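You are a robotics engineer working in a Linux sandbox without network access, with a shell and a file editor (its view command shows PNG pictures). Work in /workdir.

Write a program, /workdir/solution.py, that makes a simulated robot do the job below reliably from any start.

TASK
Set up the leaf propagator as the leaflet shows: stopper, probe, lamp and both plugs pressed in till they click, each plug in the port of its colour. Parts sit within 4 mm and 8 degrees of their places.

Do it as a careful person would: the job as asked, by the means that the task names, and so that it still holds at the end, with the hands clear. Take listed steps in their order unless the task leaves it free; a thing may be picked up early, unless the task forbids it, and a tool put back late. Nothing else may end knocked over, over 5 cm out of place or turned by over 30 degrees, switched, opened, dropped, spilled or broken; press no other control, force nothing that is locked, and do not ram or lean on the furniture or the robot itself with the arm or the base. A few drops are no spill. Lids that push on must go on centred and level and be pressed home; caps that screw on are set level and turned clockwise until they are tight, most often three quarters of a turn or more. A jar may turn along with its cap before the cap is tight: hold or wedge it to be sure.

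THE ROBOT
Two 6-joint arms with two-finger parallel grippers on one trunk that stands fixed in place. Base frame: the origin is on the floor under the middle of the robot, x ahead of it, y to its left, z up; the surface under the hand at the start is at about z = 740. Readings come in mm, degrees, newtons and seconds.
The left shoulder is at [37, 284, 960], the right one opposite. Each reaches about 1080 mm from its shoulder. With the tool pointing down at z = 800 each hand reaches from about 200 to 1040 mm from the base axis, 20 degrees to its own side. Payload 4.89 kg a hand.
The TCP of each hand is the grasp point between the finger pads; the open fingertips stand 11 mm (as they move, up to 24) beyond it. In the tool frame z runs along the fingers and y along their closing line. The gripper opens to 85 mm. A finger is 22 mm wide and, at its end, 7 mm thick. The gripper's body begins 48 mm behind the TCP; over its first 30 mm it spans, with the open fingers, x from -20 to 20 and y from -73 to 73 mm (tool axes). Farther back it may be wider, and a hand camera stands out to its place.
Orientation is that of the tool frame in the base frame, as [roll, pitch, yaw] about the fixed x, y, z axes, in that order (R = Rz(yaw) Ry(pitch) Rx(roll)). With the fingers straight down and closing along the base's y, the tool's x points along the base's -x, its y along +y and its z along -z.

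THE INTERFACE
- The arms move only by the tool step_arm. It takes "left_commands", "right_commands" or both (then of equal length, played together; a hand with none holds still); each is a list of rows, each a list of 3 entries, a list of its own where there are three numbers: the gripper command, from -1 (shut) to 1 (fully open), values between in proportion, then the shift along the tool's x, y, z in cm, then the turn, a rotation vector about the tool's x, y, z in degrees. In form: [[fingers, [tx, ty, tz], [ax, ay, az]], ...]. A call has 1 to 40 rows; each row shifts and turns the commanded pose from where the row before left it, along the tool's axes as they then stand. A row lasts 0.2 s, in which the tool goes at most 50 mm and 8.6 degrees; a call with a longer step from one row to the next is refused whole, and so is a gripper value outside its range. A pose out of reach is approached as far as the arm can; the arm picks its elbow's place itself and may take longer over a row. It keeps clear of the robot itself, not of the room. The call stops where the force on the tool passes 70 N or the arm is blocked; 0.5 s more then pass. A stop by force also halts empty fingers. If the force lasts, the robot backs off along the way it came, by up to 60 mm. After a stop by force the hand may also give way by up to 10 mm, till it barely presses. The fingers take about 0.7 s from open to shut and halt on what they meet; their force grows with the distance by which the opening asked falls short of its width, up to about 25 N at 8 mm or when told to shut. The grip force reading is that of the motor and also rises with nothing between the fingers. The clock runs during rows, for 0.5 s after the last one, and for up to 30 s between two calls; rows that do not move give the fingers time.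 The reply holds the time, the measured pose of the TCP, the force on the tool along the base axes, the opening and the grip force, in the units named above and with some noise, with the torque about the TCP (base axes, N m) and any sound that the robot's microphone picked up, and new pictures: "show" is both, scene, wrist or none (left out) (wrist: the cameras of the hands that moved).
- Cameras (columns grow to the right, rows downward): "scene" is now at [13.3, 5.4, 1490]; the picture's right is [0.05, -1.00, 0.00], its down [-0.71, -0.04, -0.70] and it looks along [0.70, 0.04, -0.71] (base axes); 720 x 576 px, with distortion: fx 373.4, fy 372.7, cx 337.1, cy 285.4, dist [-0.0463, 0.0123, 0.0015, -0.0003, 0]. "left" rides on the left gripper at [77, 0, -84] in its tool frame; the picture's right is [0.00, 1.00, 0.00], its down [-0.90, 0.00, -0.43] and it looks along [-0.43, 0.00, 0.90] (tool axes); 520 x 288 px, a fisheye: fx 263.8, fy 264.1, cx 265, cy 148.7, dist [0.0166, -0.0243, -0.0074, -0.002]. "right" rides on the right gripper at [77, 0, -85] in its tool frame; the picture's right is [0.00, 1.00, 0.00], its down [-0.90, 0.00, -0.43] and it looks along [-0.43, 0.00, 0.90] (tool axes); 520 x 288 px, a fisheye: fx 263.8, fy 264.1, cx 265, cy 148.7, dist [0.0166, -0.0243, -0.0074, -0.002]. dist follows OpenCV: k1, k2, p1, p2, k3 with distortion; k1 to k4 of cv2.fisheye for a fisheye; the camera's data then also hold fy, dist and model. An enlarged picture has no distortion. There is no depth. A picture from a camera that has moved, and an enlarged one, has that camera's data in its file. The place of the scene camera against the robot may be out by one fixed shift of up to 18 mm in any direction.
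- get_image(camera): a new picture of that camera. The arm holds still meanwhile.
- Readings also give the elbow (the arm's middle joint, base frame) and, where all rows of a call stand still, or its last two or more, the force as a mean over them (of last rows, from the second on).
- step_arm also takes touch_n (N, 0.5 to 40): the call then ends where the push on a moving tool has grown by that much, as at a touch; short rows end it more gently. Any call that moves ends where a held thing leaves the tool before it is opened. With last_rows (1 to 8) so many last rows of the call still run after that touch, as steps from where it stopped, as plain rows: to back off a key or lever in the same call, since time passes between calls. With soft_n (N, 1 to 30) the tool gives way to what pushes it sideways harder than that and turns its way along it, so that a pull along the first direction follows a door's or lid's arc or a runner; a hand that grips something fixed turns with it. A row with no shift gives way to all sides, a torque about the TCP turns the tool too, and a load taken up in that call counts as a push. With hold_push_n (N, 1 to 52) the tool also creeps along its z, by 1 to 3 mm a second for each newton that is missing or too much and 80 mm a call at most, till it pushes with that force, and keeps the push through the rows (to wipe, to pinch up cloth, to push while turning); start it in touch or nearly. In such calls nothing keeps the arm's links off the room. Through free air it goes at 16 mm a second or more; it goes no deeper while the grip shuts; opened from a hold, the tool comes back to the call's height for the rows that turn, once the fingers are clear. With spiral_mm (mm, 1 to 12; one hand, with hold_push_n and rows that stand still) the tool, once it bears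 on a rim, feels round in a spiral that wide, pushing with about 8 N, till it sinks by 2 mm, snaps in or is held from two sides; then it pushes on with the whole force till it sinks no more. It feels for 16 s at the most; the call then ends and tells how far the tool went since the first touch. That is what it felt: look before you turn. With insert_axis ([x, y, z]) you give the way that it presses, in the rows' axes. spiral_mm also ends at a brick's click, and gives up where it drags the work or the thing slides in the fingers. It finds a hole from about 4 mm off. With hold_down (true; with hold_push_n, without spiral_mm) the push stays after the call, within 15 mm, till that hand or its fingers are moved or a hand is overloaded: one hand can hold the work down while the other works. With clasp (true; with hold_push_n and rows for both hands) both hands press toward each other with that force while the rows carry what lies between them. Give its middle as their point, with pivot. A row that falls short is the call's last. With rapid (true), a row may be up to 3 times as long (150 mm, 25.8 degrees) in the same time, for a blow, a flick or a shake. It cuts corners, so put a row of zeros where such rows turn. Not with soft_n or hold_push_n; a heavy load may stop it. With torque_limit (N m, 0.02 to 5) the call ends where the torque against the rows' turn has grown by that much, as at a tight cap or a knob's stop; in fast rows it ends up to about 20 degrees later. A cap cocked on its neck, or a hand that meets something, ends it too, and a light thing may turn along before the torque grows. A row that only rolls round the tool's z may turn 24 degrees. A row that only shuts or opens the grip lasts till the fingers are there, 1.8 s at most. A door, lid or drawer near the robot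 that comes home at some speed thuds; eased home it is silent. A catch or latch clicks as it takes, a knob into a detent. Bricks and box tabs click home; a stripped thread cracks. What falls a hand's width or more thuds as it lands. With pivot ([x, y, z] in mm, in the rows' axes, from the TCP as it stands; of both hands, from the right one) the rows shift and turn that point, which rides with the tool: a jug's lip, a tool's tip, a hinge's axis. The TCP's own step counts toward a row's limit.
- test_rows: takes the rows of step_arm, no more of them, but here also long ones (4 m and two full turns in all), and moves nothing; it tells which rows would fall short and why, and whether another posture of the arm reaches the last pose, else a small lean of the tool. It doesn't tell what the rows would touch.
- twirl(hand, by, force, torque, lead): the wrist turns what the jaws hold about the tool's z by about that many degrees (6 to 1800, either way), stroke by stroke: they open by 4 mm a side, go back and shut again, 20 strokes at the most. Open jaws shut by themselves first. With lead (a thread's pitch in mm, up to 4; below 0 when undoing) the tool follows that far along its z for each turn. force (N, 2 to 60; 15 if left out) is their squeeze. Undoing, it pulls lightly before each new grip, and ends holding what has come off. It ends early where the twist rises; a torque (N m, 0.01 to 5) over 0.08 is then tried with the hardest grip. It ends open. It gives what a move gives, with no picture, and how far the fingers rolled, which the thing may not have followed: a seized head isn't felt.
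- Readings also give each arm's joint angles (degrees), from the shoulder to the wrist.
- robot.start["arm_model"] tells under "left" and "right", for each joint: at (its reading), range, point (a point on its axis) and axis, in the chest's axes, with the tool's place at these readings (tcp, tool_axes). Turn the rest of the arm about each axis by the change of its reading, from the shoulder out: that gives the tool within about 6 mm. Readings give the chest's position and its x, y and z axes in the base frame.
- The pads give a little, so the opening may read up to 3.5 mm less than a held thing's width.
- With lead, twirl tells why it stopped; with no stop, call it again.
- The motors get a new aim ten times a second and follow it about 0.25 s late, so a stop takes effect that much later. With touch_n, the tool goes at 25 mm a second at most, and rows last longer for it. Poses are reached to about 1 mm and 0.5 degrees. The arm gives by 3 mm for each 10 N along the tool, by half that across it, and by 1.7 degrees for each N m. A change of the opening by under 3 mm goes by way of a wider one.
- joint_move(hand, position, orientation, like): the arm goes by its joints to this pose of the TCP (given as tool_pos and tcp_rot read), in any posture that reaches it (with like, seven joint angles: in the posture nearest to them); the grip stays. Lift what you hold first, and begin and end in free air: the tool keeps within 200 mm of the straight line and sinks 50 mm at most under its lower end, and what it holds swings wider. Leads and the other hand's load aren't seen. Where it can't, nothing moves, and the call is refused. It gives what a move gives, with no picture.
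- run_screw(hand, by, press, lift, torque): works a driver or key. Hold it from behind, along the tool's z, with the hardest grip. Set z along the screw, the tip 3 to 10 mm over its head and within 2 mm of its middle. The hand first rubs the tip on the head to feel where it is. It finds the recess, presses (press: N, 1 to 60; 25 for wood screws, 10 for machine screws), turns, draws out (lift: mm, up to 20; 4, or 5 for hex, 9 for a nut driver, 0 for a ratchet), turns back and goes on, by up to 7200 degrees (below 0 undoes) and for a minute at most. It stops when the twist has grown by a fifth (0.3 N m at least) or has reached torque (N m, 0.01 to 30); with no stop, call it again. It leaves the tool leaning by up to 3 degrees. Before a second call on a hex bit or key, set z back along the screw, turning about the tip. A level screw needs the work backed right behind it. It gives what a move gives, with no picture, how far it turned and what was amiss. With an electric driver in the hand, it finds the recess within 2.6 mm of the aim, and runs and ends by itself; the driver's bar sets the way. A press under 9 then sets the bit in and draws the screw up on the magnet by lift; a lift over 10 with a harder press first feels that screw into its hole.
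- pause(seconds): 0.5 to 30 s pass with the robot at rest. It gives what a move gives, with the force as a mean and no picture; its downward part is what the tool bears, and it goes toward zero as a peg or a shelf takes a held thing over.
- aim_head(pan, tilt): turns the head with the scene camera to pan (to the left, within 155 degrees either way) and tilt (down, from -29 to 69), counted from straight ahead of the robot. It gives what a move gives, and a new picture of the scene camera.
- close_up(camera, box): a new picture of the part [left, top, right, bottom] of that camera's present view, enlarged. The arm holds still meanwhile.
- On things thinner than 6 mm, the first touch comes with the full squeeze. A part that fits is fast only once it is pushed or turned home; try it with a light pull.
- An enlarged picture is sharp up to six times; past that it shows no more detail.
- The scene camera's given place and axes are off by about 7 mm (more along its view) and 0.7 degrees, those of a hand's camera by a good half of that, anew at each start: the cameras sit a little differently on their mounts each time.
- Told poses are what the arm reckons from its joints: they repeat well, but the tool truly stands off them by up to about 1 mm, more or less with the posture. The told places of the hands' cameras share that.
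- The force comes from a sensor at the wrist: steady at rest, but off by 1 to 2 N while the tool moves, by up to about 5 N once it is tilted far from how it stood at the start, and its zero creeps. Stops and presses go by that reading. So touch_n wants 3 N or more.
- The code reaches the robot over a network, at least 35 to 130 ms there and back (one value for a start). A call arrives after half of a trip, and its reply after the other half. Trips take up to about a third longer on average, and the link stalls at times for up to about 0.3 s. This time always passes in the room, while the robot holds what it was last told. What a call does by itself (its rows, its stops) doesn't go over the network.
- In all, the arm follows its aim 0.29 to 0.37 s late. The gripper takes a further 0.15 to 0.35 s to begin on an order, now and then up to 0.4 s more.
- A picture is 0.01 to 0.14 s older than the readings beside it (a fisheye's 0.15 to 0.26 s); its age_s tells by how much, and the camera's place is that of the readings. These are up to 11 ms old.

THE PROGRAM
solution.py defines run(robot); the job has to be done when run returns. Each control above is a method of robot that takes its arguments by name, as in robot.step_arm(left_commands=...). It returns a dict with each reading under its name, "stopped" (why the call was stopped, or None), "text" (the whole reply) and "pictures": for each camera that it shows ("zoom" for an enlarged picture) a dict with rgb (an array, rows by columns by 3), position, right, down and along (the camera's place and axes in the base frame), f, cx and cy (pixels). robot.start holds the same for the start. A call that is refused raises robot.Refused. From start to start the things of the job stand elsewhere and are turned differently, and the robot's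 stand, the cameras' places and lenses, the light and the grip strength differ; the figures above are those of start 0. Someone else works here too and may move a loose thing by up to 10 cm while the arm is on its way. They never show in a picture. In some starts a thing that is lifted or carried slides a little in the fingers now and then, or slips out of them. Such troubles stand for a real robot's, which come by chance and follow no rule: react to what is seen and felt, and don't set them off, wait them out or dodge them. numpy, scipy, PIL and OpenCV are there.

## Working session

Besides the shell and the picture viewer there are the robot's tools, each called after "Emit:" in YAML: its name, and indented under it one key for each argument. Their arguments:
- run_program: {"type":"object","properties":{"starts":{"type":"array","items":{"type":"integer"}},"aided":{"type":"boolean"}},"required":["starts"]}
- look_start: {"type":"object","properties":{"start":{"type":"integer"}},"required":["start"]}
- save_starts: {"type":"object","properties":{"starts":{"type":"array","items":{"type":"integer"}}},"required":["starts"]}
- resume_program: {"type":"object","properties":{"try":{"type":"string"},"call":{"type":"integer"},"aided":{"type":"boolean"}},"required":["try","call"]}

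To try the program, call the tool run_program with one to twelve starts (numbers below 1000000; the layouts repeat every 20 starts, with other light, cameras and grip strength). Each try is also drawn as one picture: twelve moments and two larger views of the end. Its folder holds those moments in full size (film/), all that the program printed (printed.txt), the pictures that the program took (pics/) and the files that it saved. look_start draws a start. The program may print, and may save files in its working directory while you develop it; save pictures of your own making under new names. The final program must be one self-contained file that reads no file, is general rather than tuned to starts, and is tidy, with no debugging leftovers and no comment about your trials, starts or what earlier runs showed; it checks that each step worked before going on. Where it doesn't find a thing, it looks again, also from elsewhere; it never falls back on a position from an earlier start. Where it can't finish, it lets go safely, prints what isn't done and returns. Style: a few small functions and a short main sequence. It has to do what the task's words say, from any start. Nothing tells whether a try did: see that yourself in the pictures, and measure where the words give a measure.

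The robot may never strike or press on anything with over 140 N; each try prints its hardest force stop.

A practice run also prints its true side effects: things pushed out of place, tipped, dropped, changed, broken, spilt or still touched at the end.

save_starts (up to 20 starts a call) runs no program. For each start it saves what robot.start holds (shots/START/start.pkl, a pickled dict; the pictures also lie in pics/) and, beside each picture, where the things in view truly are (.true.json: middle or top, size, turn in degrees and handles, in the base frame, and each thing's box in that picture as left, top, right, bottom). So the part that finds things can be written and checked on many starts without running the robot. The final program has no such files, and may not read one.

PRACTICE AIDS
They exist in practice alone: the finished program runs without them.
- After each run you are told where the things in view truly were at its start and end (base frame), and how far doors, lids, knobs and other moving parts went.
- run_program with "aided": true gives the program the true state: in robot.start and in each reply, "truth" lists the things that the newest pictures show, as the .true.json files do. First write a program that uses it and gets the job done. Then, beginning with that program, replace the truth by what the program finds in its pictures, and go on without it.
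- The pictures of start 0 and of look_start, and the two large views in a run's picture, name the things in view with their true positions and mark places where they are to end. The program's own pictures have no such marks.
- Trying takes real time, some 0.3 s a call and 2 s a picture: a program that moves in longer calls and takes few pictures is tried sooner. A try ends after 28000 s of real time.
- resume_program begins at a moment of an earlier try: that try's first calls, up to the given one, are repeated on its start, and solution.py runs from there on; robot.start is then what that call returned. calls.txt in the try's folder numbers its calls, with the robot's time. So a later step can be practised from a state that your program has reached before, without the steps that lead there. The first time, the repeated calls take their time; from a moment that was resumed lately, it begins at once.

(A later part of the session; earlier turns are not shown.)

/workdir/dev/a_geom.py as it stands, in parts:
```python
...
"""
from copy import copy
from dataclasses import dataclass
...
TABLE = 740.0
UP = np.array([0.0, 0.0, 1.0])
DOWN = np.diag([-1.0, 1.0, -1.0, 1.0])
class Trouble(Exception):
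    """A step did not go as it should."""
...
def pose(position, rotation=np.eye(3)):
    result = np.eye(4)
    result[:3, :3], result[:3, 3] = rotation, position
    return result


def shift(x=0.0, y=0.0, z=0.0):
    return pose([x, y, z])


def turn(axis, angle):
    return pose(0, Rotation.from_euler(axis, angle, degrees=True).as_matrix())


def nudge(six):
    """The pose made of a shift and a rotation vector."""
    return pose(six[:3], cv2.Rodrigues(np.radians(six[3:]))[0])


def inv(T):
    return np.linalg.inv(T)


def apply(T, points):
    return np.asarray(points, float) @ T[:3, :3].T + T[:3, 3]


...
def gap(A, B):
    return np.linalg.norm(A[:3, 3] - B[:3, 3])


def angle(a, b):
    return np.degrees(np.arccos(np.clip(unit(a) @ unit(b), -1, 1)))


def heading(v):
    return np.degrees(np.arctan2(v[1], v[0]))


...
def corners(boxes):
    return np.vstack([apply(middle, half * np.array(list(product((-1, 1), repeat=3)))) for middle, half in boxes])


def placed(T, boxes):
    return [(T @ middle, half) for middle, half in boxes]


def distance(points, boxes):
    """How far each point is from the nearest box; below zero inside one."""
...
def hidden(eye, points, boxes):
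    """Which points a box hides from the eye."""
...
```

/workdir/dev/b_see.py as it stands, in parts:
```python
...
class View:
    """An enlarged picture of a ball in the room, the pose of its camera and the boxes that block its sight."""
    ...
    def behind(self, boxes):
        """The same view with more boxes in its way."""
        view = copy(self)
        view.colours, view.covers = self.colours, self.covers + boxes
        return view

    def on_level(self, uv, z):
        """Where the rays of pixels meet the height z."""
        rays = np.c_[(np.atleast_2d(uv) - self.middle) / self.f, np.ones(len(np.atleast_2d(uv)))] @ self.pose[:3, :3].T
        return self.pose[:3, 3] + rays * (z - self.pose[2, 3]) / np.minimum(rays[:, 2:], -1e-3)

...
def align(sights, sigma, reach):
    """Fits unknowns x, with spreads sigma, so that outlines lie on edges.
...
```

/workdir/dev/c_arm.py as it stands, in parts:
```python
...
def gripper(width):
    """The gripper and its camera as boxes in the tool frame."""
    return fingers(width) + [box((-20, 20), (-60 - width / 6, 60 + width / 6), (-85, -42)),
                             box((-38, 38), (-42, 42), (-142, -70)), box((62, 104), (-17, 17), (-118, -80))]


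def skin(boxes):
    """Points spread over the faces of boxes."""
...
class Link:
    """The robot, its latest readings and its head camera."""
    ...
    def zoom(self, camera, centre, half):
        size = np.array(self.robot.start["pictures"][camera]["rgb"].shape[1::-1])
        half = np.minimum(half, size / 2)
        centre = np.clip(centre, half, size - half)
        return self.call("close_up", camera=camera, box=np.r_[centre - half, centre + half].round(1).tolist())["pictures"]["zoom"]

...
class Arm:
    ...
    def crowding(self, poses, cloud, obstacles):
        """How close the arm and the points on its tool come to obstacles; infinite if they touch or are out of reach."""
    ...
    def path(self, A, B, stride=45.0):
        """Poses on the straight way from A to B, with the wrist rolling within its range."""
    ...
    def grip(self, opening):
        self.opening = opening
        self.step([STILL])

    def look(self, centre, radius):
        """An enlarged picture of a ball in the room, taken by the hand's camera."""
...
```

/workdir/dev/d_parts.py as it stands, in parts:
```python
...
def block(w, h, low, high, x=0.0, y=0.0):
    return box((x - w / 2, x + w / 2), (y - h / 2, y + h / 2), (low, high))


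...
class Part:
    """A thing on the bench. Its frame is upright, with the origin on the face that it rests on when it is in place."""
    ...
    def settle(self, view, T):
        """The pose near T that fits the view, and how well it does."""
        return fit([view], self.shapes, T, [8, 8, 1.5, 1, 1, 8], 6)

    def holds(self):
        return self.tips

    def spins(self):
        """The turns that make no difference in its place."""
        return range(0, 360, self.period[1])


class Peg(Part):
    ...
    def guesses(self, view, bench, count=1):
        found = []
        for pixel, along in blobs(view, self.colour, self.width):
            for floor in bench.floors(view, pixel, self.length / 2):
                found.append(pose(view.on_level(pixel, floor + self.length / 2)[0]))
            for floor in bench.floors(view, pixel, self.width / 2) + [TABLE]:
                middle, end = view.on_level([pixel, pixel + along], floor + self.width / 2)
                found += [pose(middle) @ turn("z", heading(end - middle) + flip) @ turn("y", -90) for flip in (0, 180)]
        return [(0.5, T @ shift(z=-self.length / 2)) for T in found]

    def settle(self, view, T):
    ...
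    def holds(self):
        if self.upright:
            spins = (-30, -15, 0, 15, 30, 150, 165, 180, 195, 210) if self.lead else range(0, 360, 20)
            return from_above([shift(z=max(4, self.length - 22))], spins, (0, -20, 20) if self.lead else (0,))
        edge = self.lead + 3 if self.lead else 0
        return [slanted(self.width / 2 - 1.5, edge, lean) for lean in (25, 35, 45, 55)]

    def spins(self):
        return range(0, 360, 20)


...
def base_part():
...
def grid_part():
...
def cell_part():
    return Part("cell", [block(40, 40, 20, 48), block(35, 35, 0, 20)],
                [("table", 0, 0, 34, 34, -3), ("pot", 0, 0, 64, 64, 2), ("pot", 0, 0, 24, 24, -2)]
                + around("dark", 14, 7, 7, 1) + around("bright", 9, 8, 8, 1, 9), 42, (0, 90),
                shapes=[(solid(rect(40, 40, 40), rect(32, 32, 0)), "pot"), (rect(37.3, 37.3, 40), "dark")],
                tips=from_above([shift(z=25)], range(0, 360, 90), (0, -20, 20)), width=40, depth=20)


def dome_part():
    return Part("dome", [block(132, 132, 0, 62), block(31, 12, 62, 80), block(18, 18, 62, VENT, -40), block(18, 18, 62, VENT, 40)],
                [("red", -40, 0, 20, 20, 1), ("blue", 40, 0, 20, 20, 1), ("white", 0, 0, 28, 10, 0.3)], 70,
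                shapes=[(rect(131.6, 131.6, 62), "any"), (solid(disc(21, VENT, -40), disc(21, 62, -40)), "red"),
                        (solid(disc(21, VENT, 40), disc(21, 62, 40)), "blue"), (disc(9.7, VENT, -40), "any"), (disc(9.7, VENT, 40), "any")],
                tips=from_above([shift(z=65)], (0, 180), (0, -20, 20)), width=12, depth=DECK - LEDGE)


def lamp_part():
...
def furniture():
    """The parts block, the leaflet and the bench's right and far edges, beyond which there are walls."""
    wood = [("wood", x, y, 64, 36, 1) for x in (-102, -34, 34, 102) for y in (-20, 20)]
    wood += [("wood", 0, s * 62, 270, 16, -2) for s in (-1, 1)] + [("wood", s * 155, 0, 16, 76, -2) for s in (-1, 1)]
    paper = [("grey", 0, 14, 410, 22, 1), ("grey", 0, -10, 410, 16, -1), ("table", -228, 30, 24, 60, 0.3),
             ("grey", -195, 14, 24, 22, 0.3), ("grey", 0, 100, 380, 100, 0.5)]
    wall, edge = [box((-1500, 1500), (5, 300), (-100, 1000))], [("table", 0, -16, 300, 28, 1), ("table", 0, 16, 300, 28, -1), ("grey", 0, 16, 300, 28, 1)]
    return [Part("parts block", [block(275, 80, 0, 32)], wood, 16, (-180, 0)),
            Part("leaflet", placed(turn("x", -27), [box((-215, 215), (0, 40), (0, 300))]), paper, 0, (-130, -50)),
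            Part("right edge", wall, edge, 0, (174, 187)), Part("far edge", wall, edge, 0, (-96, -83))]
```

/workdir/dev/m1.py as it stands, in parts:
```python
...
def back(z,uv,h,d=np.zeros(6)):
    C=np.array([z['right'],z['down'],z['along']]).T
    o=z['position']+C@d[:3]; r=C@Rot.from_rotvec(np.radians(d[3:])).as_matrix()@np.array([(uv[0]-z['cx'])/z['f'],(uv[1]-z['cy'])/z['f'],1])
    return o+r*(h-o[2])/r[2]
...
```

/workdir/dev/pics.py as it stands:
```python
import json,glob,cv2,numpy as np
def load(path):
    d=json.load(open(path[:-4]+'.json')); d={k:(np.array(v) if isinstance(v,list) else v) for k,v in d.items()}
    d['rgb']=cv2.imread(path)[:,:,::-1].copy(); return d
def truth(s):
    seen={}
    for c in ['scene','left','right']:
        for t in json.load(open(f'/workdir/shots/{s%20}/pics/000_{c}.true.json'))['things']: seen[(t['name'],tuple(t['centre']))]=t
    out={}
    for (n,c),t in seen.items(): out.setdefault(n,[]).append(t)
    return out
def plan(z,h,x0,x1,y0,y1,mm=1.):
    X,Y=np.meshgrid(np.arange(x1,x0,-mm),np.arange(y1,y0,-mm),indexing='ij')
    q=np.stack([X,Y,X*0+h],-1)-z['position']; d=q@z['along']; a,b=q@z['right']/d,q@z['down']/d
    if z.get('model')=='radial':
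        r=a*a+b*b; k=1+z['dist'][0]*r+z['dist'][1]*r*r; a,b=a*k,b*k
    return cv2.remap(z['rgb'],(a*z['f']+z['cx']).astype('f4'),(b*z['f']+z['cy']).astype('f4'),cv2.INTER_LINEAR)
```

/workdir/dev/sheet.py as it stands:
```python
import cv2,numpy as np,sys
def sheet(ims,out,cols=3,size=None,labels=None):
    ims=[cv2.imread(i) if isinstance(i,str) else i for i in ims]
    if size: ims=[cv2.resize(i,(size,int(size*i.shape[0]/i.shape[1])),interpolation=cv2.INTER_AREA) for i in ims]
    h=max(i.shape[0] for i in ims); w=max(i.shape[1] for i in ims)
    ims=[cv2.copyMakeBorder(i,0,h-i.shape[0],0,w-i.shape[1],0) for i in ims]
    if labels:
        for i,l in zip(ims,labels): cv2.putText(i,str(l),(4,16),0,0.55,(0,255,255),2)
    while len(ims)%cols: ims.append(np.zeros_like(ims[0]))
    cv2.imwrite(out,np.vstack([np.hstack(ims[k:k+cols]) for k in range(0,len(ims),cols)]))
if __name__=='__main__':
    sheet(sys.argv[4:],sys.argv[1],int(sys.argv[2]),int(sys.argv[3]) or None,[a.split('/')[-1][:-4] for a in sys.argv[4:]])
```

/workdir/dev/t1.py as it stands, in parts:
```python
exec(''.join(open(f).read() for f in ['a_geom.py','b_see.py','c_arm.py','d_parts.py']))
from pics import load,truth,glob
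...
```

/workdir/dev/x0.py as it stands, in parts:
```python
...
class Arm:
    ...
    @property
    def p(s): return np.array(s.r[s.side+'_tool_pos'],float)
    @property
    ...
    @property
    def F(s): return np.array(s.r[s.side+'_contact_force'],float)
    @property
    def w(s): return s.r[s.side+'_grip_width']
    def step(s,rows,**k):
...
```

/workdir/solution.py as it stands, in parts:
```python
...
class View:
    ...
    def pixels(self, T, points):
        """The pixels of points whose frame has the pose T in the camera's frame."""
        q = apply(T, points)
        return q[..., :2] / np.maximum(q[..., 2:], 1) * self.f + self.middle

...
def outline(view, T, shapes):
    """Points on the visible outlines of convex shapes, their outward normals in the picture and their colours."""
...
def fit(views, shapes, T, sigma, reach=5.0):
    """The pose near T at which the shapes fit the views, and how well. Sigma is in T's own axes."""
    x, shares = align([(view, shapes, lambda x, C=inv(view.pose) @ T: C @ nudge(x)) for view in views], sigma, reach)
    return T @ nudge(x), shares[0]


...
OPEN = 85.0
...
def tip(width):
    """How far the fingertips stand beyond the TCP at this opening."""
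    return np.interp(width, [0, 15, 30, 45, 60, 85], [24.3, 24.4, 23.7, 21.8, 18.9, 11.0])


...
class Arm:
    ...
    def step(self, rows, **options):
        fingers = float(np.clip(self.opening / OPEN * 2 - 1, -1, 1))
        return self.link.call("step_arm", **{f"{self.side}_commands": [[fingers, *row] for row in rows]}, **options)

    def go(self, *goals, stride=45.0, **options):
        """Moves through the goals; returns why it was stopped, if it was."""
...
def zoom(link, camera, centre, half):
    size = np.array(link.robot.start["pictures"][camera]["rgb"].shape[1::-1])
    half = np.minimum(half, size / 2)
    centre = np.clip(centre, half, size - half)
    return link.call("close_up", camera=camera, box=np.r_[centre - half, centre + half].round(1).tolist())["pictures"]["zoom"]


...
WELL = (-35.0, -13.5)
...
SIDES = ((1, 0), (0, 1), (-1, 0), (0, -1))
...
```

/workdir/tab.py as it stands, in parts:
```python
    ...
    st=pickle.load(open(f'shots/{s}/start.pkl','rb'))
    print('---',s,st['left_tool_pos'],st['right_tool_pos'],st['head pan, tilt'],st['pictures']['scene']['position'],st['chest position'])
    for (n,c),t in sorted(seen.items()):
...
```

```bash
cd /workdir/dev; cat > e_bench.py <<'E'
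# ---------------------------------------------------------------- the bench: what stands where, and ways through it

OVERVIEW = [([620, 270, TABLE], 400), ([680, -20, TABLE], 300), ([680, -380, TABLE], 400)]
SURE = 0.55


class Bench:
    def __init__(self, robot):
        self.link = Link(robot)
        self.arms = [Arm(self.link, side) for side in ("left", "right")]
        self.base, self.grid, self.dome, self.lamp = base_part(), grid_part(), dome_part(), lamp_part()
        self.cells, self.furniture = [cell_part() for _ in HOLES], furniture()
        self.stopper = Peg("stopper", "red", 19, 16, [(9, 0), (9, 11)])
        self.probe = Peg("probe", "blue", 16, 32, [(9, 0), (9, 14), (3.5, 22)], lead=13)
        self.blue_plug, self.yellow_plug = (Peg(f"{colour} plug", colour, 14, 26, [(5, 0), (5, 13)], lead=12) for colour in ("blue", "yellow"))
        self.pegs = [self.stopper, self.probe, self.blue_plug, self.yellow_plug]
        self.things = [self.base, *self.furniture, self.grid, self.dome, self.lamp, *self.cells, *self.pegs]
        self.done, self.clicked = [], []

    def boxes(self, *but):
        """The boxes of all that stands on the bench."""
        but = (*but, *(arm.load for arm in self.arms))
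        return [b for thing in self.things if thing.pose is not None and thing not in but for b in placed(thing.pose, thing.boxes)]

    def obstacles(self, arm, *but):
        other = next(other for other in self.arms if other is not arm)
        return self.boxes(*but) + [block(4000, 4000, 0, TABLE), *placed(pose(other.rest[:3, 3]), [block(220, 160, -20, 400)])]

    def floors(self, view, pixel, rise):
        """The heights of the things above which, by the rise, the pixel may show something."""
        holders = [thing for thing in (self.base, self.furniture[0], self.dome) if thing.pose is not None]
        tops = [(corners([b])[:, 2].max(), b) for thing in holders for b in placed(thing.pose, thing.boxes)]
        return sorted({round(top) for top, b in tops if distance(view.on_level(pixel, top + rise) - rise * UP, [b])[0] < 10})

    def by_nearness(self, point):
        return sorted(self.arms, key=lambda arm: np.linalg.norm(arm.shoulder - point))

    def travel(self, arm, goal):
        """Takes the hand to the goal by the shortest clear way: straight, over things or round them on the near side."""
        for other in self.arms:
            if other is not arm and gap(other.pose, other.rest) > 20:
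                self.travel(other, other.rest)
        here, obstacles, load = arm.pose, self.obstacles(arm), arm.load
        cloud = skin(gripper(arm.width) + (placed(arm.held, load.boxes) if load else []))
        rises = (0,) if load is self.probe else (0, 30, 70, 120, 180, 260)
        routes = [[goal]] + [[shift(-back, 0, max(here[2, 3], goal[2, 3]) + rise - T[2, 3]) @ T for T, back in zip((here, goal), backs)] + [goal]
                             for rise in rises for backs in product((0, 100, 200, 300), repeat=2)]
        lengths = [sum(map(gap, [here] + route, route)) / 100 for route in routes]
        least, best = np.inf, None
        for length, route in sorted(zip(lengths, routes), key=lambda item: item[0]):
            if length < least:
                poses = [T for A, B in zip([here] + route, route) for T in arm.path(A, B, 25) if gap(T, here) > 1 or T is goal]
                cost = length + arm.crowding(poses, cloud, obstacles)
                least, best = min((least, best), (cost, route), key=lambda item: item[0])
        if best is None:
            raise Trouble(f"no clear way for the {arm.side} hand")
        for T in best:
            if gap(T, arm.pose) > 1 or T is goal:
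                arm.reach(T)

    def viewpoints(self, arm, centre, ranges, but=None, roll=0):
        """Poses of the hand from which its camera sees the centre, the best first."""
        obstacles, covers, cloud, found = self.obstacles(arm), self.boxes(but, self.dome), skin(gripper(OPEN)), []
        marks = centre + np.array([(20 * a, 20 * b, 0) for a, b in SIDES + ((0, 0),)])
        for yaw, lean, away in product(range(0, 360, 20), (0, 20, -20), ranges):
            T = pose(centre) @ turn("z", yaw) @ DOWN @ turn("y", lean) @ pose(-away * MOUNT[:3, 2] - MOUNT[:3, 3])
            cost = 20 * arm.crowding([T], cloud, obstacles) + abs(arm.roll(T) - roll) / 60 + abs(lean) / 30 + away / 200
            if cost < np.inf:
                found.append((cost + 6 * hidden((T @ MOUNT)[:3, 3], marks, covers).mean(), T))
        return [T for _, T in sorted(found, key=lambda item: item[0])]

    def visit(self, centre, ranges, but=None, roll=0, arms=None):
        """Brings a hand's camera to see the centre and returns that arm."""
        for arm in arms or self.by_nearness(centre):
            for T in self.viewpoints(arm, centre, ranges, but, roll)[:3]:
                with suppress(Trouble):
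                    self.travel(arm, T)
                    return arm
        raise Trouble("no hand can get a view")

    def overview(self):
        for arm in self.arms:
            self.travel(arm, arm.rest)
        return self.link.overview(OVERVIEW)

    def candidates(self, part, views):
        """The poses that the part may have in the views and that nothing else has, the likeliest first."""
        found = [guess for view in views for guess in part.guesses(view, self, 5 if part in self.cells else 1)]
        return [T for score, T in sorted(found, key=lambda item: -item[0]) if score > 0.2 and not self.taken(part, T)]

    def taken(self, part, T):
        twins = [other for other in (self.cells if part in self.cells else []) if other is not part and other.pose is not None]
        return any(gap(T, other.pose) < 30 for other in twins)

    def recognise(self, part, views, known=(), least=SURE):
        """Sets the part's pose to the one that fits the views best; tells whether any does."""
        fits = []
        for view in views:
            view = view.behind(self.boxes(part))
            fits += [part.settle(view, T) for T in [*known, *self.candidates(part, [view])]]
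        T, share = max([item for item in fits if not self.taken(part, item[0])], key=lambda item: item[1], default=(None, 0))
        if share >= least:
            part.pose = T
        return share >= least

    def check(self, arm, part):
        """Looks at the part from where the hand is, closely and if need be more widely; tells whether it is there."""
        if self.recognise(part, [arm.look(part.middle, part.size + 20)], [part.pose]):
            return True
        return (self.recognise(part, [arm.look(part.middle, part.size + 120)], least=0.3)
                and self.recognise(part, [arm.look(part.middle, part.size + 20)], [part.pose]))

    def traces(self, part):
        """Poses at which to look for the part: the last known one, then what wider and wider looks suggest."""
        if part.pose is not None:
            yield part.pose
            centre = part.middle
            with suppress(Trouble):
                yield from self.candidates(part, [self.visit(centre, (380, 440), part).look(centre, 220)])[:3]
        yield from self.candidates(part, self.overview())[:3]
        for x, y in product((150, -50, -250), (-450, -220, 0, 220, 450)):
            centre = self.base.pose[:3, 3] + [x, y, 0]
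            with suppress(Trouble):
                yield from self.candidates(part, [self.visit(centre, (380, 440), part).look(centre, 220)])[:2]

    def find(self, part):
        """Finds the part's pose with a hand's camera."""
        for T in self.traces(part):
            part.pose = T
            with suppress(Trouble):
                if self.check(self.visit(part.middle, (190 + part.size, 260 + part.size), part), part):
                    return
        part.pose = None
        raise Trouble(f"the {part.name} is nowhere to be seen")

    def correct_head(self, true, views=()):
        """Moves all that the head has seen so that the base comes to its true pose."""
        change = true @ inv(self.base.pose)
        self.link.correction = change @ self.link.correction
        for seen in [*views, *(thing for thing in self.things if thing.pose is not None)]:
            seen.pose = change @ seen.pose

    def survey(self):
        """Finds roughly where everything stands, with the head's camera."""
        for arm in self.arms:
            arm.reach(arm.rest)
        views = self.overview()
        guesses = [(score, T, view) for view in views for score, T in self.base.guesses(view, self)]
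        score, T, view = max(guesses, key=lambda item: item[0] * item[2].f)
        if score < 0.5:
            raise Trouble("the base is nowhere to be seen")
        T = self.base.pose = fit([view], self.base.shapes, T, [15, 15, 15, 0.5, 0.5, 5], 10)[0]
        self.correct_head(shift(*T[:2, 3], TABLE) @ turn("z", heading(T[:, 0])), views)
        for thing in self.things[1:]:
            if thing in self.pegs:
                self.recognise(thing, views, least=0.3)
            else:
                thing.pose = next(iter(self.candidates(thing, views)), None)

    def calibrate(self, arm):
        """Finds how the camera sits on the hand, from its own fingers and from the base as seen from three sides."""
        centre, sights = apply(self.base.pose, DECK * UP), []
        for roll in (-65, 0, 65):
            view = self.visit(centre, (330,), self.base, roll * arm.sign, [arm]).look(centre, 200)
            sights.append((view.behind(self.boxes(self.base)), arm.pose))
        base = max((self.base.guesses(view, self)[0] for view, _ in sights), key=lambda item: item[0])[1]
        fingers_only = copy(view)
        fingers_only.covers = []
        for reach, extra in ((12, []), (2.5, [(fingers_only, OPEN_PADS, lambda x: inv(arm.mount @ nudge(x[:6])))])):
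            x, shares = align([(view, self.base.shapes, lambda x, T=T: inv(T @ arm.mount @ nudge(x[:6])) @ base @ nudge(x[6:]))
                               for view, T in sights] + extra, [5, 5, 5, 0.6, 0.6, 0.6, 10, 10, 0.5, 0.02, 0.02, 3], reach)
            arm.mount, base = arm.mount @ nudge(x[:6]), base @ nudge(x[6:])
        if min(shares) < 0.5:
            raise Trouble(f"the {arm.side} camera does not show the base and the fingers clearly")
        self.correct_head(base)


E
cat > f_job.py <<'E'
# ---------------------------------------------------------------- the job

def opening_for(part):
    return min(part.width + 20, OPEN)


def plan(bench, part, goal):
    """The arm, the part's pose in its hand and the part's turn in its place that leave the most room."""
    wide, narrow = skin(gripper(opening_for(part))), skin(gripper(part.width + 9))
    for arm in bench.by_nearness(part.middle):
        obstacles, covers, plans = bench.obstacles(arm, part), bench.boxes(part), []
        for tips in part.holds():
            held = inv(tips @ shift(z=-tip(part.width)))
            grasp = part.pose @ inv(held)
            hover = grasp @ shift(z=-80)
            cost = arm.crowding([grasp, grasp @ shift(z=-30), hover, shift(z=part.depth + 30) @ grasp], wide, obstacles)
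            cost += angle(grasp[:3, 2], -UP) / 20 + 3 * hidden((hover @ MOUNT)[:3, 3], part.middle[None], covers)[0]
            for spin in part.spins() if cost < np.inf else ():
                target = goal @ turn("z", spin)
                T = target @ inv(held)
                twist = Rotation.from_matrix(target[:3, :3] @ part.pose[:3, :3].T).magnitude()
                plans.append((cost + arm.crowding([T, T @ shift(z=-50), shift(z=part.depth + 30) @ T], narrow, obstacles) + twist / 2
                              + (abs(arm.roll(grasp)) + abs(arm.roll(T)) + 2 * abs(arm.roll(T) - arm.roll(grasp))) / 300
                              + angle(T[:3, 2], -UP) / 20, held, spin))
        cost, held, spin = min(plans, key=lambda item: item[0], default=(np.inf, None, None))
        if cost < np.inf:
            return arm, held, spin
    raise Trouble(f"no way to take the {part.name}")


def pick(bench, part, goal):
    """Takes the part and lifts it; returns the arm and the turn that the part is to have in its place."""
    for _ in range(4):
        arm, held, spin = plan(bench, part, goal)
        before = part.pose
        bench.travel(arm, part.pose @ inv(held) @ shift(z=-80))
        arm.grip(max(opening_for(part), 60))
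        if not bench.check(arm, part):
            raise Trouble(f"the {part.name} is gone")
        part.pose = nearest_turn(part, before)
        if np.abs(corners(placed(part.pose, part.boxes)) - corners(placed(before, part.boxes))).max() < 8:
            break
    else:
        raise Trouble(f"the {part.name} does not keep still")
    grasp = part.pose @ inv(held)
    arm.opening = opening_for(part)
    arm.reach(grasp @ shift(z=-60))
    arm.grip(arm.opening)
    arm.reach(grasp, 10, touch_n=6)
    arm.grip(0)
    if not part.width - 5 < arm.width < part.width + 2.5:
        raise Trouble(f"the fingers did not close on the {part.name}")
    arm.load, arm.held = part, held
    arm.reach(shift(z=part.depth + 30) @ arm.pose, 8)
    return arm, spin


def nearest_turn(part, before):
    """The part's pose, with its like sides swapped so that it is nearest to what it was."""
    turns = [part.pose @ turn("z", spin) for spin in (range(360) if isinstance(part, Peg) and not part.lead else range(0, 360, part.period[1]))]
    return max(turns, key=lambda T: T[:3, 0] @ before[:3, 0])


def take_aim(bench, arm, holder, seat):
    """Looks at how the part sits in the fingers, and at the thing that it is to go into."""
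    part = arm.load
    mouth, middle = apply(holder.pose @ seat, part.depth * UP * (not part.clicks)), apply(arm.pose @ arm.held @ inv(part.pose), part.middle)
    view = arm.look((mouth + middle) / 2, part.size + 35)
    pads = shift(z=tip(part.width) - 10)
    shapes = [(apply(inv(pads) @ arm.held, points), colour) for points, colour in part.shapes]
    T, share = fit([view], shapes, arm.pose @ pads, [2, 0.5, 2, 0.5, 3, 0.5], 4)
    if share < 0.4:
        raise Trouble(f"the {part.name} is not in the fingers as it should be")
    arm.held = inv(arm.pose) @ T @ inv(pads) @ arm.held
    view = view.behind(bench.boxes(holder) + placed(arm.pose @ arm.held, part.boxes))
    T, share = fit([view], holder.shapes, holder.pose, [1.5, 1.5, 0.3, 0.1, 0.1, 0.5], 2.5)
    if share > 0.4:
        holder.pose = T


def place(bench, arm, holder, seat):
    """Puts the held part into its seat on the holder and lets go."""
    part = arm.load

    def over(height):
        return shift(z=height) @ holder.pose @ seat @ inv(arm.held)

    bench.travel(arm, over(part.depth + 30))
    arm.reach(over(part.depth + 15))
    take_aim(bench, arm, holder, seat)
    arm.reach(over(part.depth + 5), 10)
    arm.go(over(-3), 2, touch_n=4)
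    if part.clicks or arm.pose[2, 3] > over(2)[2, 3]:
        arm.step([STILL] * 5, hold_push_n=25 if part.clicks else 8, spiral_mm=4, insert_axis=(-arm.pose[2, :3]).tolist())
        if "click" in bench.link.state["text"]:
            bench.clicked.append(part)
    let_go(arm)


def let_go(arm):
    """Opens the fingers a little and draws the hand back."""
    if arm.load:
        arm.load.pose = arm.pose @ arm.held
    arm.load = None
    arm.grip(min(arm.width + 12, OPEN))
    arm.go(arm.pose @ shift(z=-50), 10)
    arm.grip(OPEN)


def in_place(bench, part, goal):
    tilt, twist = angle(part.pose[:3, 2], UP), min(angle((goal @ turn("z", spin))[:3, 0], part.pose[:3, 0]) for spin in part.spins())
    return gap(part.pose, goal) < 3 and tilt < 4 and (twist < 4 or isinstance(part, Peg)) and (part in bench.clicked or not part.clicks)


def install(bench, part, holder, seat):
    """Puts a part in its place, and tries again until it is seen to be there."""
    for _ in range(3):
        try:
            bench.find(part)
            if in_place(bench, part, holder.pose @ seat):
                bench.done.append(part)
                return
            arm, spin = pick(bench, part, holder.pose @ seat)
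            place(bench, arm, holder, seat @ turn("z", spin))
        except Trouble as trouble:
            print(f"{part.name}: {trouble}")
            for arm in bench.arms:
                if gap(arm.pose, arm.rest) > 20:
                    let_go(arm)
    raise Trouble(f"the {part.name} could not be put in its place")


def steps(bench):
    """Each part, the thing that it goes on and its seat there, in the leaflet's order."""
    return [(bench.grid, bench.base, shift(*WELL, FLOOR)),
            *((cell, bench.grid, shift(*hole)) for cell, hole in zip(bench.cells, HOLES)),
            (bench.dome, bench.base, shift(*WELL, LEDGE)),
            (bench.stopper, bench.dome, shift(-40, 0, VENT)),
            (bench.probe, bench.dome, shift(40, 0, VENT)),
            (bench.lamp, bench.base, shift(*SOCKET, DECK)),
            (bench.blue_plug, bench.base, shift(*BLUE_PORT, DECK)),
            (bench.yellow_plug, bench.base, shift(*YELLOW_PORT, DECK))]


def run(robot):
    bench = Bench(robot)
    try:
        bench.survey()
        for arm in reversed(bench.arms):
            bench.calibrate(arm)
        for step in steps(bench):
            install(bench, *step)
        for arm in bench.arms:
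            bench.travel(arm, arm.rest)
    except Trouble as trouble:
        print(f"Stopped: {trouble}")
    print("Not done:", ", ".join(part.name for part, *_ in steps(bench) if part not in bench.done) or "nothing")
E
sed -i 's/^from copy import copy/from contextlib import suppress\nfrom copy import copy/' a_geom.py
cat > t4.py <<'E'
from lib import *
import time
def zooms(s):
    if s<10:
        return [pics.load(f) for f in sorted(glob.glob(f'../runs/006_start{s}/pics/*zoom.png'))[:3]]
    l=pickle.load(open(f'../runs/010_start{32 if s==12 else s}/log.pkl','rb')); return [l[k] for k in('left','mid','right')]
NAMES={'grid':'cell grid','cell':'leaf cutting cell','dome':'clear dome','lamp':'grow lamp','stopper':'vent stopper','probe':'blue probe','base':'propagator base'}
class Rob:
    def __init__(s,k): s.start=pickle.load(open(f'../shots/{k}/start.pkl','rb'))
for s in map(int,sys.argv[1:]):
    b=Bench(Rob(s)); ds=zooms(s); tr=pics.truth(s)
    b.overview=lambda:[View(d,pose(d['position'],np.array([d[k] for k in('right','down','along')]).T),*ball) for d,ball in zip(ds,OVERVIEW)]
    for a in b.arms: a.reach=lambda T:None
    t=time.time(); b.survey(); t=time.time()-t
    c=tr['propagator base'][0]['centre'] if 'propagator base' in tr else [749,-15]
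    out=f'{s} {t:.0f}s base off {b.base.pose[:2,3]-c[:2]}'
    b.correct_head(shift(c[0],c[1],740)@turn('z',-90))
    for p in b.things[1:]:
        if p.pose is None: out+=f' {p.name}:NONE'; continue
        if 'edge' in p.name: out+=f' {p.name} {(p.pose[:2,3]-c[:2])[int(p.name[0]=="r")]:.0f}/{heading(p.pose[:,0]):.0f}'; continue
        ts=tr.get(NAMES.get(p.name,p.name))
        if ts:
            e=min(np.linalg.norm(p.middle[:2]-t['centre'][:2]) for t in ts); out+=f' {p.name} {e:.0f}'
    print(out,flush=True)
E
python t4.py 0 1 2 3
```

```text
0 34s base off [7.82 7.61] parts block 3 right edge -620/180 far edge 172/-87 grid 1 dome 5 lamp 5 cell 1 cell 2 cell 2 cell 2 stopper 1 probe 6 blue plug 1 yellow plug:NONE
1 43s base off [18.53 -3.97] parts block 6 right edge -621/-179 far edge 387/-89 grid 2 dome 4 lamp 7 cell 6 cell 3 cell 2 cell 3 stopper 8 probe 19 blue plug 13 yellow plug:NONE
2 38s base off [-12.62 -10.96] parts block 5 right edge -620/-180 far edge 386/-90 grid 2 dome 2 lamp 27 cell 1 cell 2 cell 0 cell 1 stopper 6 probe 4 blue plug 1 yellow plug 276
3 37s base off [-7.62 -1.32] parts block 5 right edge -620/-180 far edge 384/-90 grid 3 dome 1 lamp 19 cell 2 cell 3 cell 7 cell 6 stopper 6 probe 2 blue plug 83 yellow plug 1
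```

```bash
cd /workdir/dev; cat > rep.py <<'E'
def rep(f,*pairs):
    s=open('/workdir/dev/'+f).read()
    for a,b in zip(pairs[::2],pairs[1::2]):
        assert s.count(a)==1,(f,s.count(a),a)
        s=s.replace(a,b)
    open('/workdir/dev/'+f,'w').write(s)
def between(f,a,b,new):
    s=open('/workdir/dev/'+f).read()
    i=s.index(a); j=s.index(b,i+1) if b else len(s)
    open('/workdir/dev/'+f,'w').write(s[:i]+new+s[j:])
E
python - <<'E'
from rep import *
rep('d_parts.py',''',
            Part("right edge", wall, edge, 0, (174, 187)), Part("far edge", wall, edge, 0, (-96, -83))]''',''',
            Part("wall", wall, edge, 0, (174, 187))]''',"the bench's right and far edges, beyond which there are walls","the wall along the bench's right edge",
"        return [(0.5, T @ shift(z=-self.length / 2)) for T in found]","        return [self.settle(view, T @ shift(z=-self.length / 2))[::-1] for T in found]")
between('e_bench.py','    def traces','    def find','''    def traces(self, part):
        """Poses at which to look for the part: the last known one, then what wider and wider looks suggest."""
        near = next(thing.middle for thing in (part, self.furniture[0], self.base) if thing.pose is not None)
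        if part.pose is not None:
            yield part.pose
        sweep = [self.base.pose[:3, 3] + [x, y, 0] for x, y in product((170, -20, -210), (-460, -230, 0, 230, 460))]
        for k, centre in enumerate([near] + sorted(sweep, key=lambda spot: np.linalg.norm(spot - near))):
            with suppress(Trouble):
                yield from self.candidates(part, [self.visit(centre, (340, 420), part).look(centre, 190)])[:2]
            if k == 0:
                yield from self.candidates(part, self.overview())[:2]

''')
rep('e_bench.py','''        found = [guess for view in views for guess in part.guesses(view, self, 5 if part in self.cells else 1)]
''','''        covers = self.boxes(part)
        found = [guess for view in views for guess in part.guesses(view.behind(covers), self, 5 if part in self.cells else 1)]
''','''        fits = []
        for view in views:
            view = view.behind(self.boxes(part))
            fits += [part.settle(view, T) for T in [*known, *self.candidates(part, [view])]]
''','''        fits = [part.settle(view.behind(self.boxes(part)), T) for T in [*known, *self.candidates(part, [view])[:3]]]
''','def recognise(self, part, views,','def recognise(self, part, view,','fits the views best','fits the view best',
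'''        if self.recognise(part, [arm.look(part.middle, part.size + 20)], [part.pose]):
            return True
        return (self.recognise(part, [arm.look(part.middle, part.size + 120)], least=0.3)
                and self.recognise(part, [arm.look(part.middle, part.size + 20)], [part.pose]))''',
'''        if self.recognise(part, arm.look(part.middle, part.size + 20), [part.pose]):
            return True
        return (self.recognise(part, arm.look(part.middle, part.size + 120), least=0.3)
                and self.recognise(part, arm.look(part.middle, part.size + 20), [part.pose]))''',
'''            if thing in self.pegs:
                self.recognise(thing, views, least=0.3)
            else:
                thing.pose = next(iter(self.candidates(thing, views)), None)
''','''            thing.pose = next(iter(self.candidates(thing, views)), None)
''')
rep('f_job.py','''            bench.calibrate(arm)
''','''            bench.calibrate(arm)
            for part in [bench.lamp, *bench.pegs] * (arm.side == "right"):
                with suppress(Trouble):
                    bench.find(part)
''')
E
cat > debug.py <<'E'


# ================= dev only
import time as _t, pickle as _p, sys as _s, traceback as _tb
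np.set_printoptions(precision=1,suppress=True,linewidth=200)
_N={'grid':'cell grid','cell':'leaf cutting cell','dome':'clear dome','lamp':'grow lamp','stopper':'vent stopper','probe':'blue probe','base':'propagator base'}
_S=dict(n=0,t0=_t.time(),k=0,bench=None,truth=[],view=None)
def _log(*a): print(f"[{_S['n']} {_t.time()-_S['t0']:.0f}s]",*a,flush=True)
_call=Link.call
def call(self,name,**k):
    r=_call(self,name,**k); _S['n']+=1
    if name=='close_up' and r.get('truth'): _S['truth']=r['truth']['things'] if isinstance(r['truth'],dict) else r['truth']
    if name=='step_arm':
        side='left' if 'left_commands' in k else 'right'; opt={a:(np.round(b,2) if a=='insert_axis' else b) for a,b in k.items() if 'commands' not in a}
        extra=[l for l in r['text'].split('\n') if not l.startswith(('left_','right_','time_s','chest','head pan','truth'))]
        if opt or r['stopped'] or extra or len(k[side+'_commands'])==1:
            _log(side,len(k[side+'_commands']),opt or '',np.array(r[side+'_tool_pos']),'F',np.array(r[side+'_contact_force']),'w',r[side+'_grip_width'],'|',' '.join(extra)[:330])
    return r
Link.call=call
def _pic(tag,view,items):
    im=view.rgb[:,:,::-1].astype(np.uint8).copy()
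    for T,shapes,v in items:
        C=inv(view.pose)@T
        for u,w in view.pixels(C,outline(v,C,shapes)[0]): cv2.circle(im,(int(u*16),int(w*16)),14,(255,0,255),-1,cv2.LINE_AA,4)
    cv2.putText(im,f"{_S['n']} {tag}",(4,16),0,.55,(0,255,255),2); cv2.imwrite(f"d{_S['n']:03d}.jpg",im)
def _dump(view,**k):
    _p.dump(dict(rgb=view.rgb.astype(np.uint8),f=view.f,cx=view.middle[0],cy=view.middle[1],pose=view.pose,centre=view.centre,radius=view.radius,covers=view.covers,truth=_S['truth'],
      poses=[t.pose for t in _S['bench'].things],arms=[(a.pose,a.mount,a.width,a.held,a.load and _S['bench'].things.index(a.load)) for a in _S['bench'].arms],**k),open(f"v{_S['n']:03d}.pkl",'wb'))
def _err(part,T):
    ts=[t for t in _S['truth'] if t['name']==_N.get(part.name,part.name)]
    if not ts or T is None: return ''
    m=apply(T@inv(part.pose),part.middle); t=min(ts,key=lambda t:np.linalg.norm(m-t['centre']))
    return f"true {t['centre']} yaw {t.get('yaw')} tilt {t.get('tilt')} err {m-t['centre']}"
def _show(T): return f"{T[:3,3]} yaw {heading(T[:,0]):.1f} tilt {angle(T[:3,2],UP):.1f}"
_rec=Bench.recognise
def recognise(self,part,view,*a,**k):
    _dump(view,part=self.things.index(part)); ok=_rec(self,part,view,*a,**k); v=view.behind(self.boxes(part))
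    share=align([(v,part.shapes,lambda x:inv(v.pose)@part.pose)],[1],.6)[1][0] if part.pose is not None else 0
    _log('see',part.name,ok,f'{share:.2f}',_show(part.pose),_err(part,part.pose)); _pic(f'{part.name} {ok} {share:.2f}',view,[(part.pose,part.shapes,v)]); return ok
Bench.recognise=recognise
_look=Arm.look
def look(self,*a): _S['view']=_look(self,*a); return _S['view']
Arm.look=look
_aim=take_aim
def take_aim(bench,arm,holder,seat):
    h,P=arm.held,holder.pose; part=arm.load
    try: _aim(bench,arm,holder,seat)
    finally:
        v=_S['view']; _dump(v,part=bench.things.index(part),held0=h,holder=bench.things.index(holder),holder0=P); d=arm.held@inv(h); T=arm.pose@arm.held
        share=align([(v,part.shapes,lambda x:inv(v.pose)@T)],[1],.6)[1][0]
        _log('aim',part.name,f'{share:.2f}','held moved',arm.held[:3,3]-h[:3,3],Rotation.from_matrix(d[:3,:3]).as_rotvec(degrees=True),'holder moved',holder.pose[:3,3]-P[:3,3],_err(part,T),'| holder',_err(holder,holder.pose))
        _pic('aim '+part.name,v,[(T,part.shapes,v),(holder.pose,holder.shapes,v.behind(bench.boxes(holder)+placed(T,part.boxes)))])
_plan=plan
def plan(bench,part,goal):
    r=_plan(bench,part,goal); arm,held=r[:2]; g=part.pose@inv(held)
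    _log('plan',part.name,arm.side,f'roll {arm.roll(g):.0f} lean {angle(g[:3,2],-UP):.0f}',r[2:]); return r
_cal=Bench.calibrate
def calibrate(self,arm): _cal(self,arm); _log('calibrated',arm.side,(inv(MOUNT)@arm.mount)[:3,3],_show(self.base.pose),_err(self.base,self.base.pose))
Bench.calibrate=calibrate
_init=Bench.__init__
def __init__(self,robot): _init(self,robot); _S['bench']=self
Bench.__init__=__init__
_run=run
def run(robot):
    _S.update(n=0,t0=_t.time())
    try: _run(robot)
    except Exception: _tb.print_exc(file=_s.stdout)
    _log('end')
E
cat > build.sh <<'E'
#!/bin/bash
cd /workdir/dev
if [ "$1" = final ]; then cat [a-z]_*.py > ../solution.py; else cat [a-z]_*.py debug.py $1 > ../solution.py; fi
python -m py_compile ../solution.py && wc -l ../solution.py
E
chmod +x build.sh; ./build.sh
python t4.py 13
```

```text
1044 ../solution.py
13 41s base off [5.   8.41] parts block 7 grid 4 dome 2 lamp 18 cell 2 cell 1 cell 2 cell 3 stopper 8 probe 2 blue plug 1 yellow plug 4
```

Emit:
run_program:
  starts: [13]
  aided: true

```text
start 13: the program ran to its end; ended at 270 s after 170 calls; force stops 0; side effects: none; picture: runs/011_start13/film.png
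truly, at the start (base frame, mm): cell grid middle [678.0, 230.0, 750.0], turned 176.0 degrees; leaf cutting cell middle [641.0, 423.0, 765.0], turned -16.0 degrees; leaf cutting cell middle [560.0, 265.0, 765.0], turned 88.0 degrees; leaf cutting cell middle [355.0, 359.0, 765.0], turned 168.0 degrees; leaf cutting cell middle [438.0, 130.0, 765.0], turned -7.0 degrees; clear dome middle [850.0, 413.0, 780.0], turned 69.0 degrees; vent stopper middle [726.0, -382.0, 774.0], turned -94.0 degrees; blue probe middle [629.0, -372.0, 748.0], turned -97.0 degrees; grow lamp middle [670.0, -147.0, 835.0], turned -94.0 degrees; yellow plug middle [704.0, -220.0, 779.0], turned -94.0 degrees; blue plug middle [695.0, -340.0, 779.0], turned -89.0 degrees; probe lead middle [590.0, -317.0, 757.0]; parts block middle [713.0, -263.0, 756.0], turned -94.0 degrees; propagator leaflet middle [883.0, -297.0, 873.0], turned -88.0 degrees; propagator base middle [598.0, 35.0, 755.0], turned -90.0 degrees; lamp lead middle [617.0, -186.0, 755.0]
truly, at the end (base frame, mm): cell grid middle [584.0, 70.0, 762.0], turned 180.0 degrees; leaf cutting cell middle [641.0, 423.0, 765.0], turned -16.0 degrees; leaf cutting cell middle [560.0, 265.0, 765.0], turned 88.0 degrees; leaf cutting cell middle [355.0, 359.0, 765.0], turned 168.0 degrees; leaf cutting cell middle [438.0, 130.0, 765.0], turned -7.0 degrees; clear dome middle [850.0, 413.0, 780.0], turned 69.0 degrees; vent stopper middle [726.0, -382.0, 774.0], turned -94.0 degrees; blue probe middle [629.0, -372.0, 748.0], turned -97.0 degrees; grow lamp middle [670.0, -147.0, 835.0], turned -94.0 degrees; yellow plug middle [704.0, -220.0, 779.0], turned -94.0 degrees; blue plug middle [695.0, -340.0, 779.0], turned -89.0 degrees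; probe lead middle [590.0, -317.0, 757.0]
.2  0.8] w 23.6 | left joints allow a turn about the tool's z of: [190.0, -150.0] stopped in row 13 (left hand): the force on the tool changed by as much as was asked; the commanded pose now lies on the row's line, as far along as the tool got
[153 344s] left 1  [560.   70.5 781.5] F [-0.7 -0.3  0.6] w 35.6 | left joints allow a turn about the tool's z of: [190.0, -150.0]
[154 346s] left 6  [572.6  70.7 829.2] F [-0.8 -0.3 -0.1] w 35.6 | left joints allow a turn about the tool's z of: [190.0, -150.0]
[155 348s] left 1  [572.9  70.4 830.2] F [-0.6 -0.1 -0.5] w 85.2 | left joints allow a turn about the tool's z of: [190.0, -150.0]
[156 351s] left 6  [547.   84.4 923.3] F [-0.6 -0.1 -0.2] w 85.2 | left joints allow a turn about the tool's z of: [170.0, -170.0]
[158 354s] see grid True 1.00 [584.3  71.2 751.6] yaw 89.9 tilt 0.4 true [584.0, 70.0, 762.0] yaw 180.0 tilt 0 err [ 0.3  1.2 -0.4]
[159 356s] left 9  [376.4 370.3 882.9] F [-0.8  0.3 -0.1] w 85.2 | left joints allow a turn about the tool's z of: [170.0, -170.0]
[161 359s] see cell True 1.00 [354.8 359.5 740.4] yaw 77.9 tilt 0.1 true [355.0, 359.0, 765.0] yaw 168.0 tilt 0 err [-0.2  0.4 -0.6]
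[161 360s] plan cell right roll -18 lean 0 (0,)
[162 363s] left 9  [ 559.7  360.  1190.2] F [-0.1  0.2 -0.2] w 85.2 | left joints allow a turn about the tool's z of: [160.0, -180.0]
cell: no clear way for the right hand
[163 368s] left 9  [375.9 368.1 884. ] F [-0.6  0.1  0.8] w 85.2 | left joints allow a turn about the tool's z of: [170.0, -170.0]
[165 370s] see cell True 0.99 [354.8 359.4 740.3] yaw 77.9 tilt 0.2 true [355.0, 359.0, 765.0] yaw 168.0 tilt 0 err [-0.1  0.4 -0.7]
[165 371s] plan cell right roll -18 lean 0 (0,)
[166 374s] left 9  [ 559.4  360.5 1190.4] F [-0.4  0.  -0.7] w 85.2 | left joints allow a turn about the tool's z of: [160.0, -180.0]
cell: no clear way for the right hand
[167 380s] left 9  [375.6 366.  883.6] F [-0.5 -0.1  0. ] w 85.2 | left joints allow a turn about the tool's z of: [170.0, -170.0]
[169 383s] see cell True 0.99 [354.9 359.5 740.6] yaw 78.0 tilt 0.3 true [355.0, 359.0, 765.0] yaw 168.0 tilt 0 err [ 0.   0.6 -0.4]
[169 384s] plan cell right roll -18 lean 0 (0,)
[170 387s] left 9  [ 561.1  360.  1190.1] F [-0.6  0.  -0.3] w 85.2 | left joints allow a turn about the tool's z of: [160.0, -180.0]
cell: no clear way for the right hand
Stopped: the cell could not be put in its place
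Not done: cell, cell, cell, cell, dome, stopper, probe, lamp, blue plug, yellow plug
[170 389s] end
```

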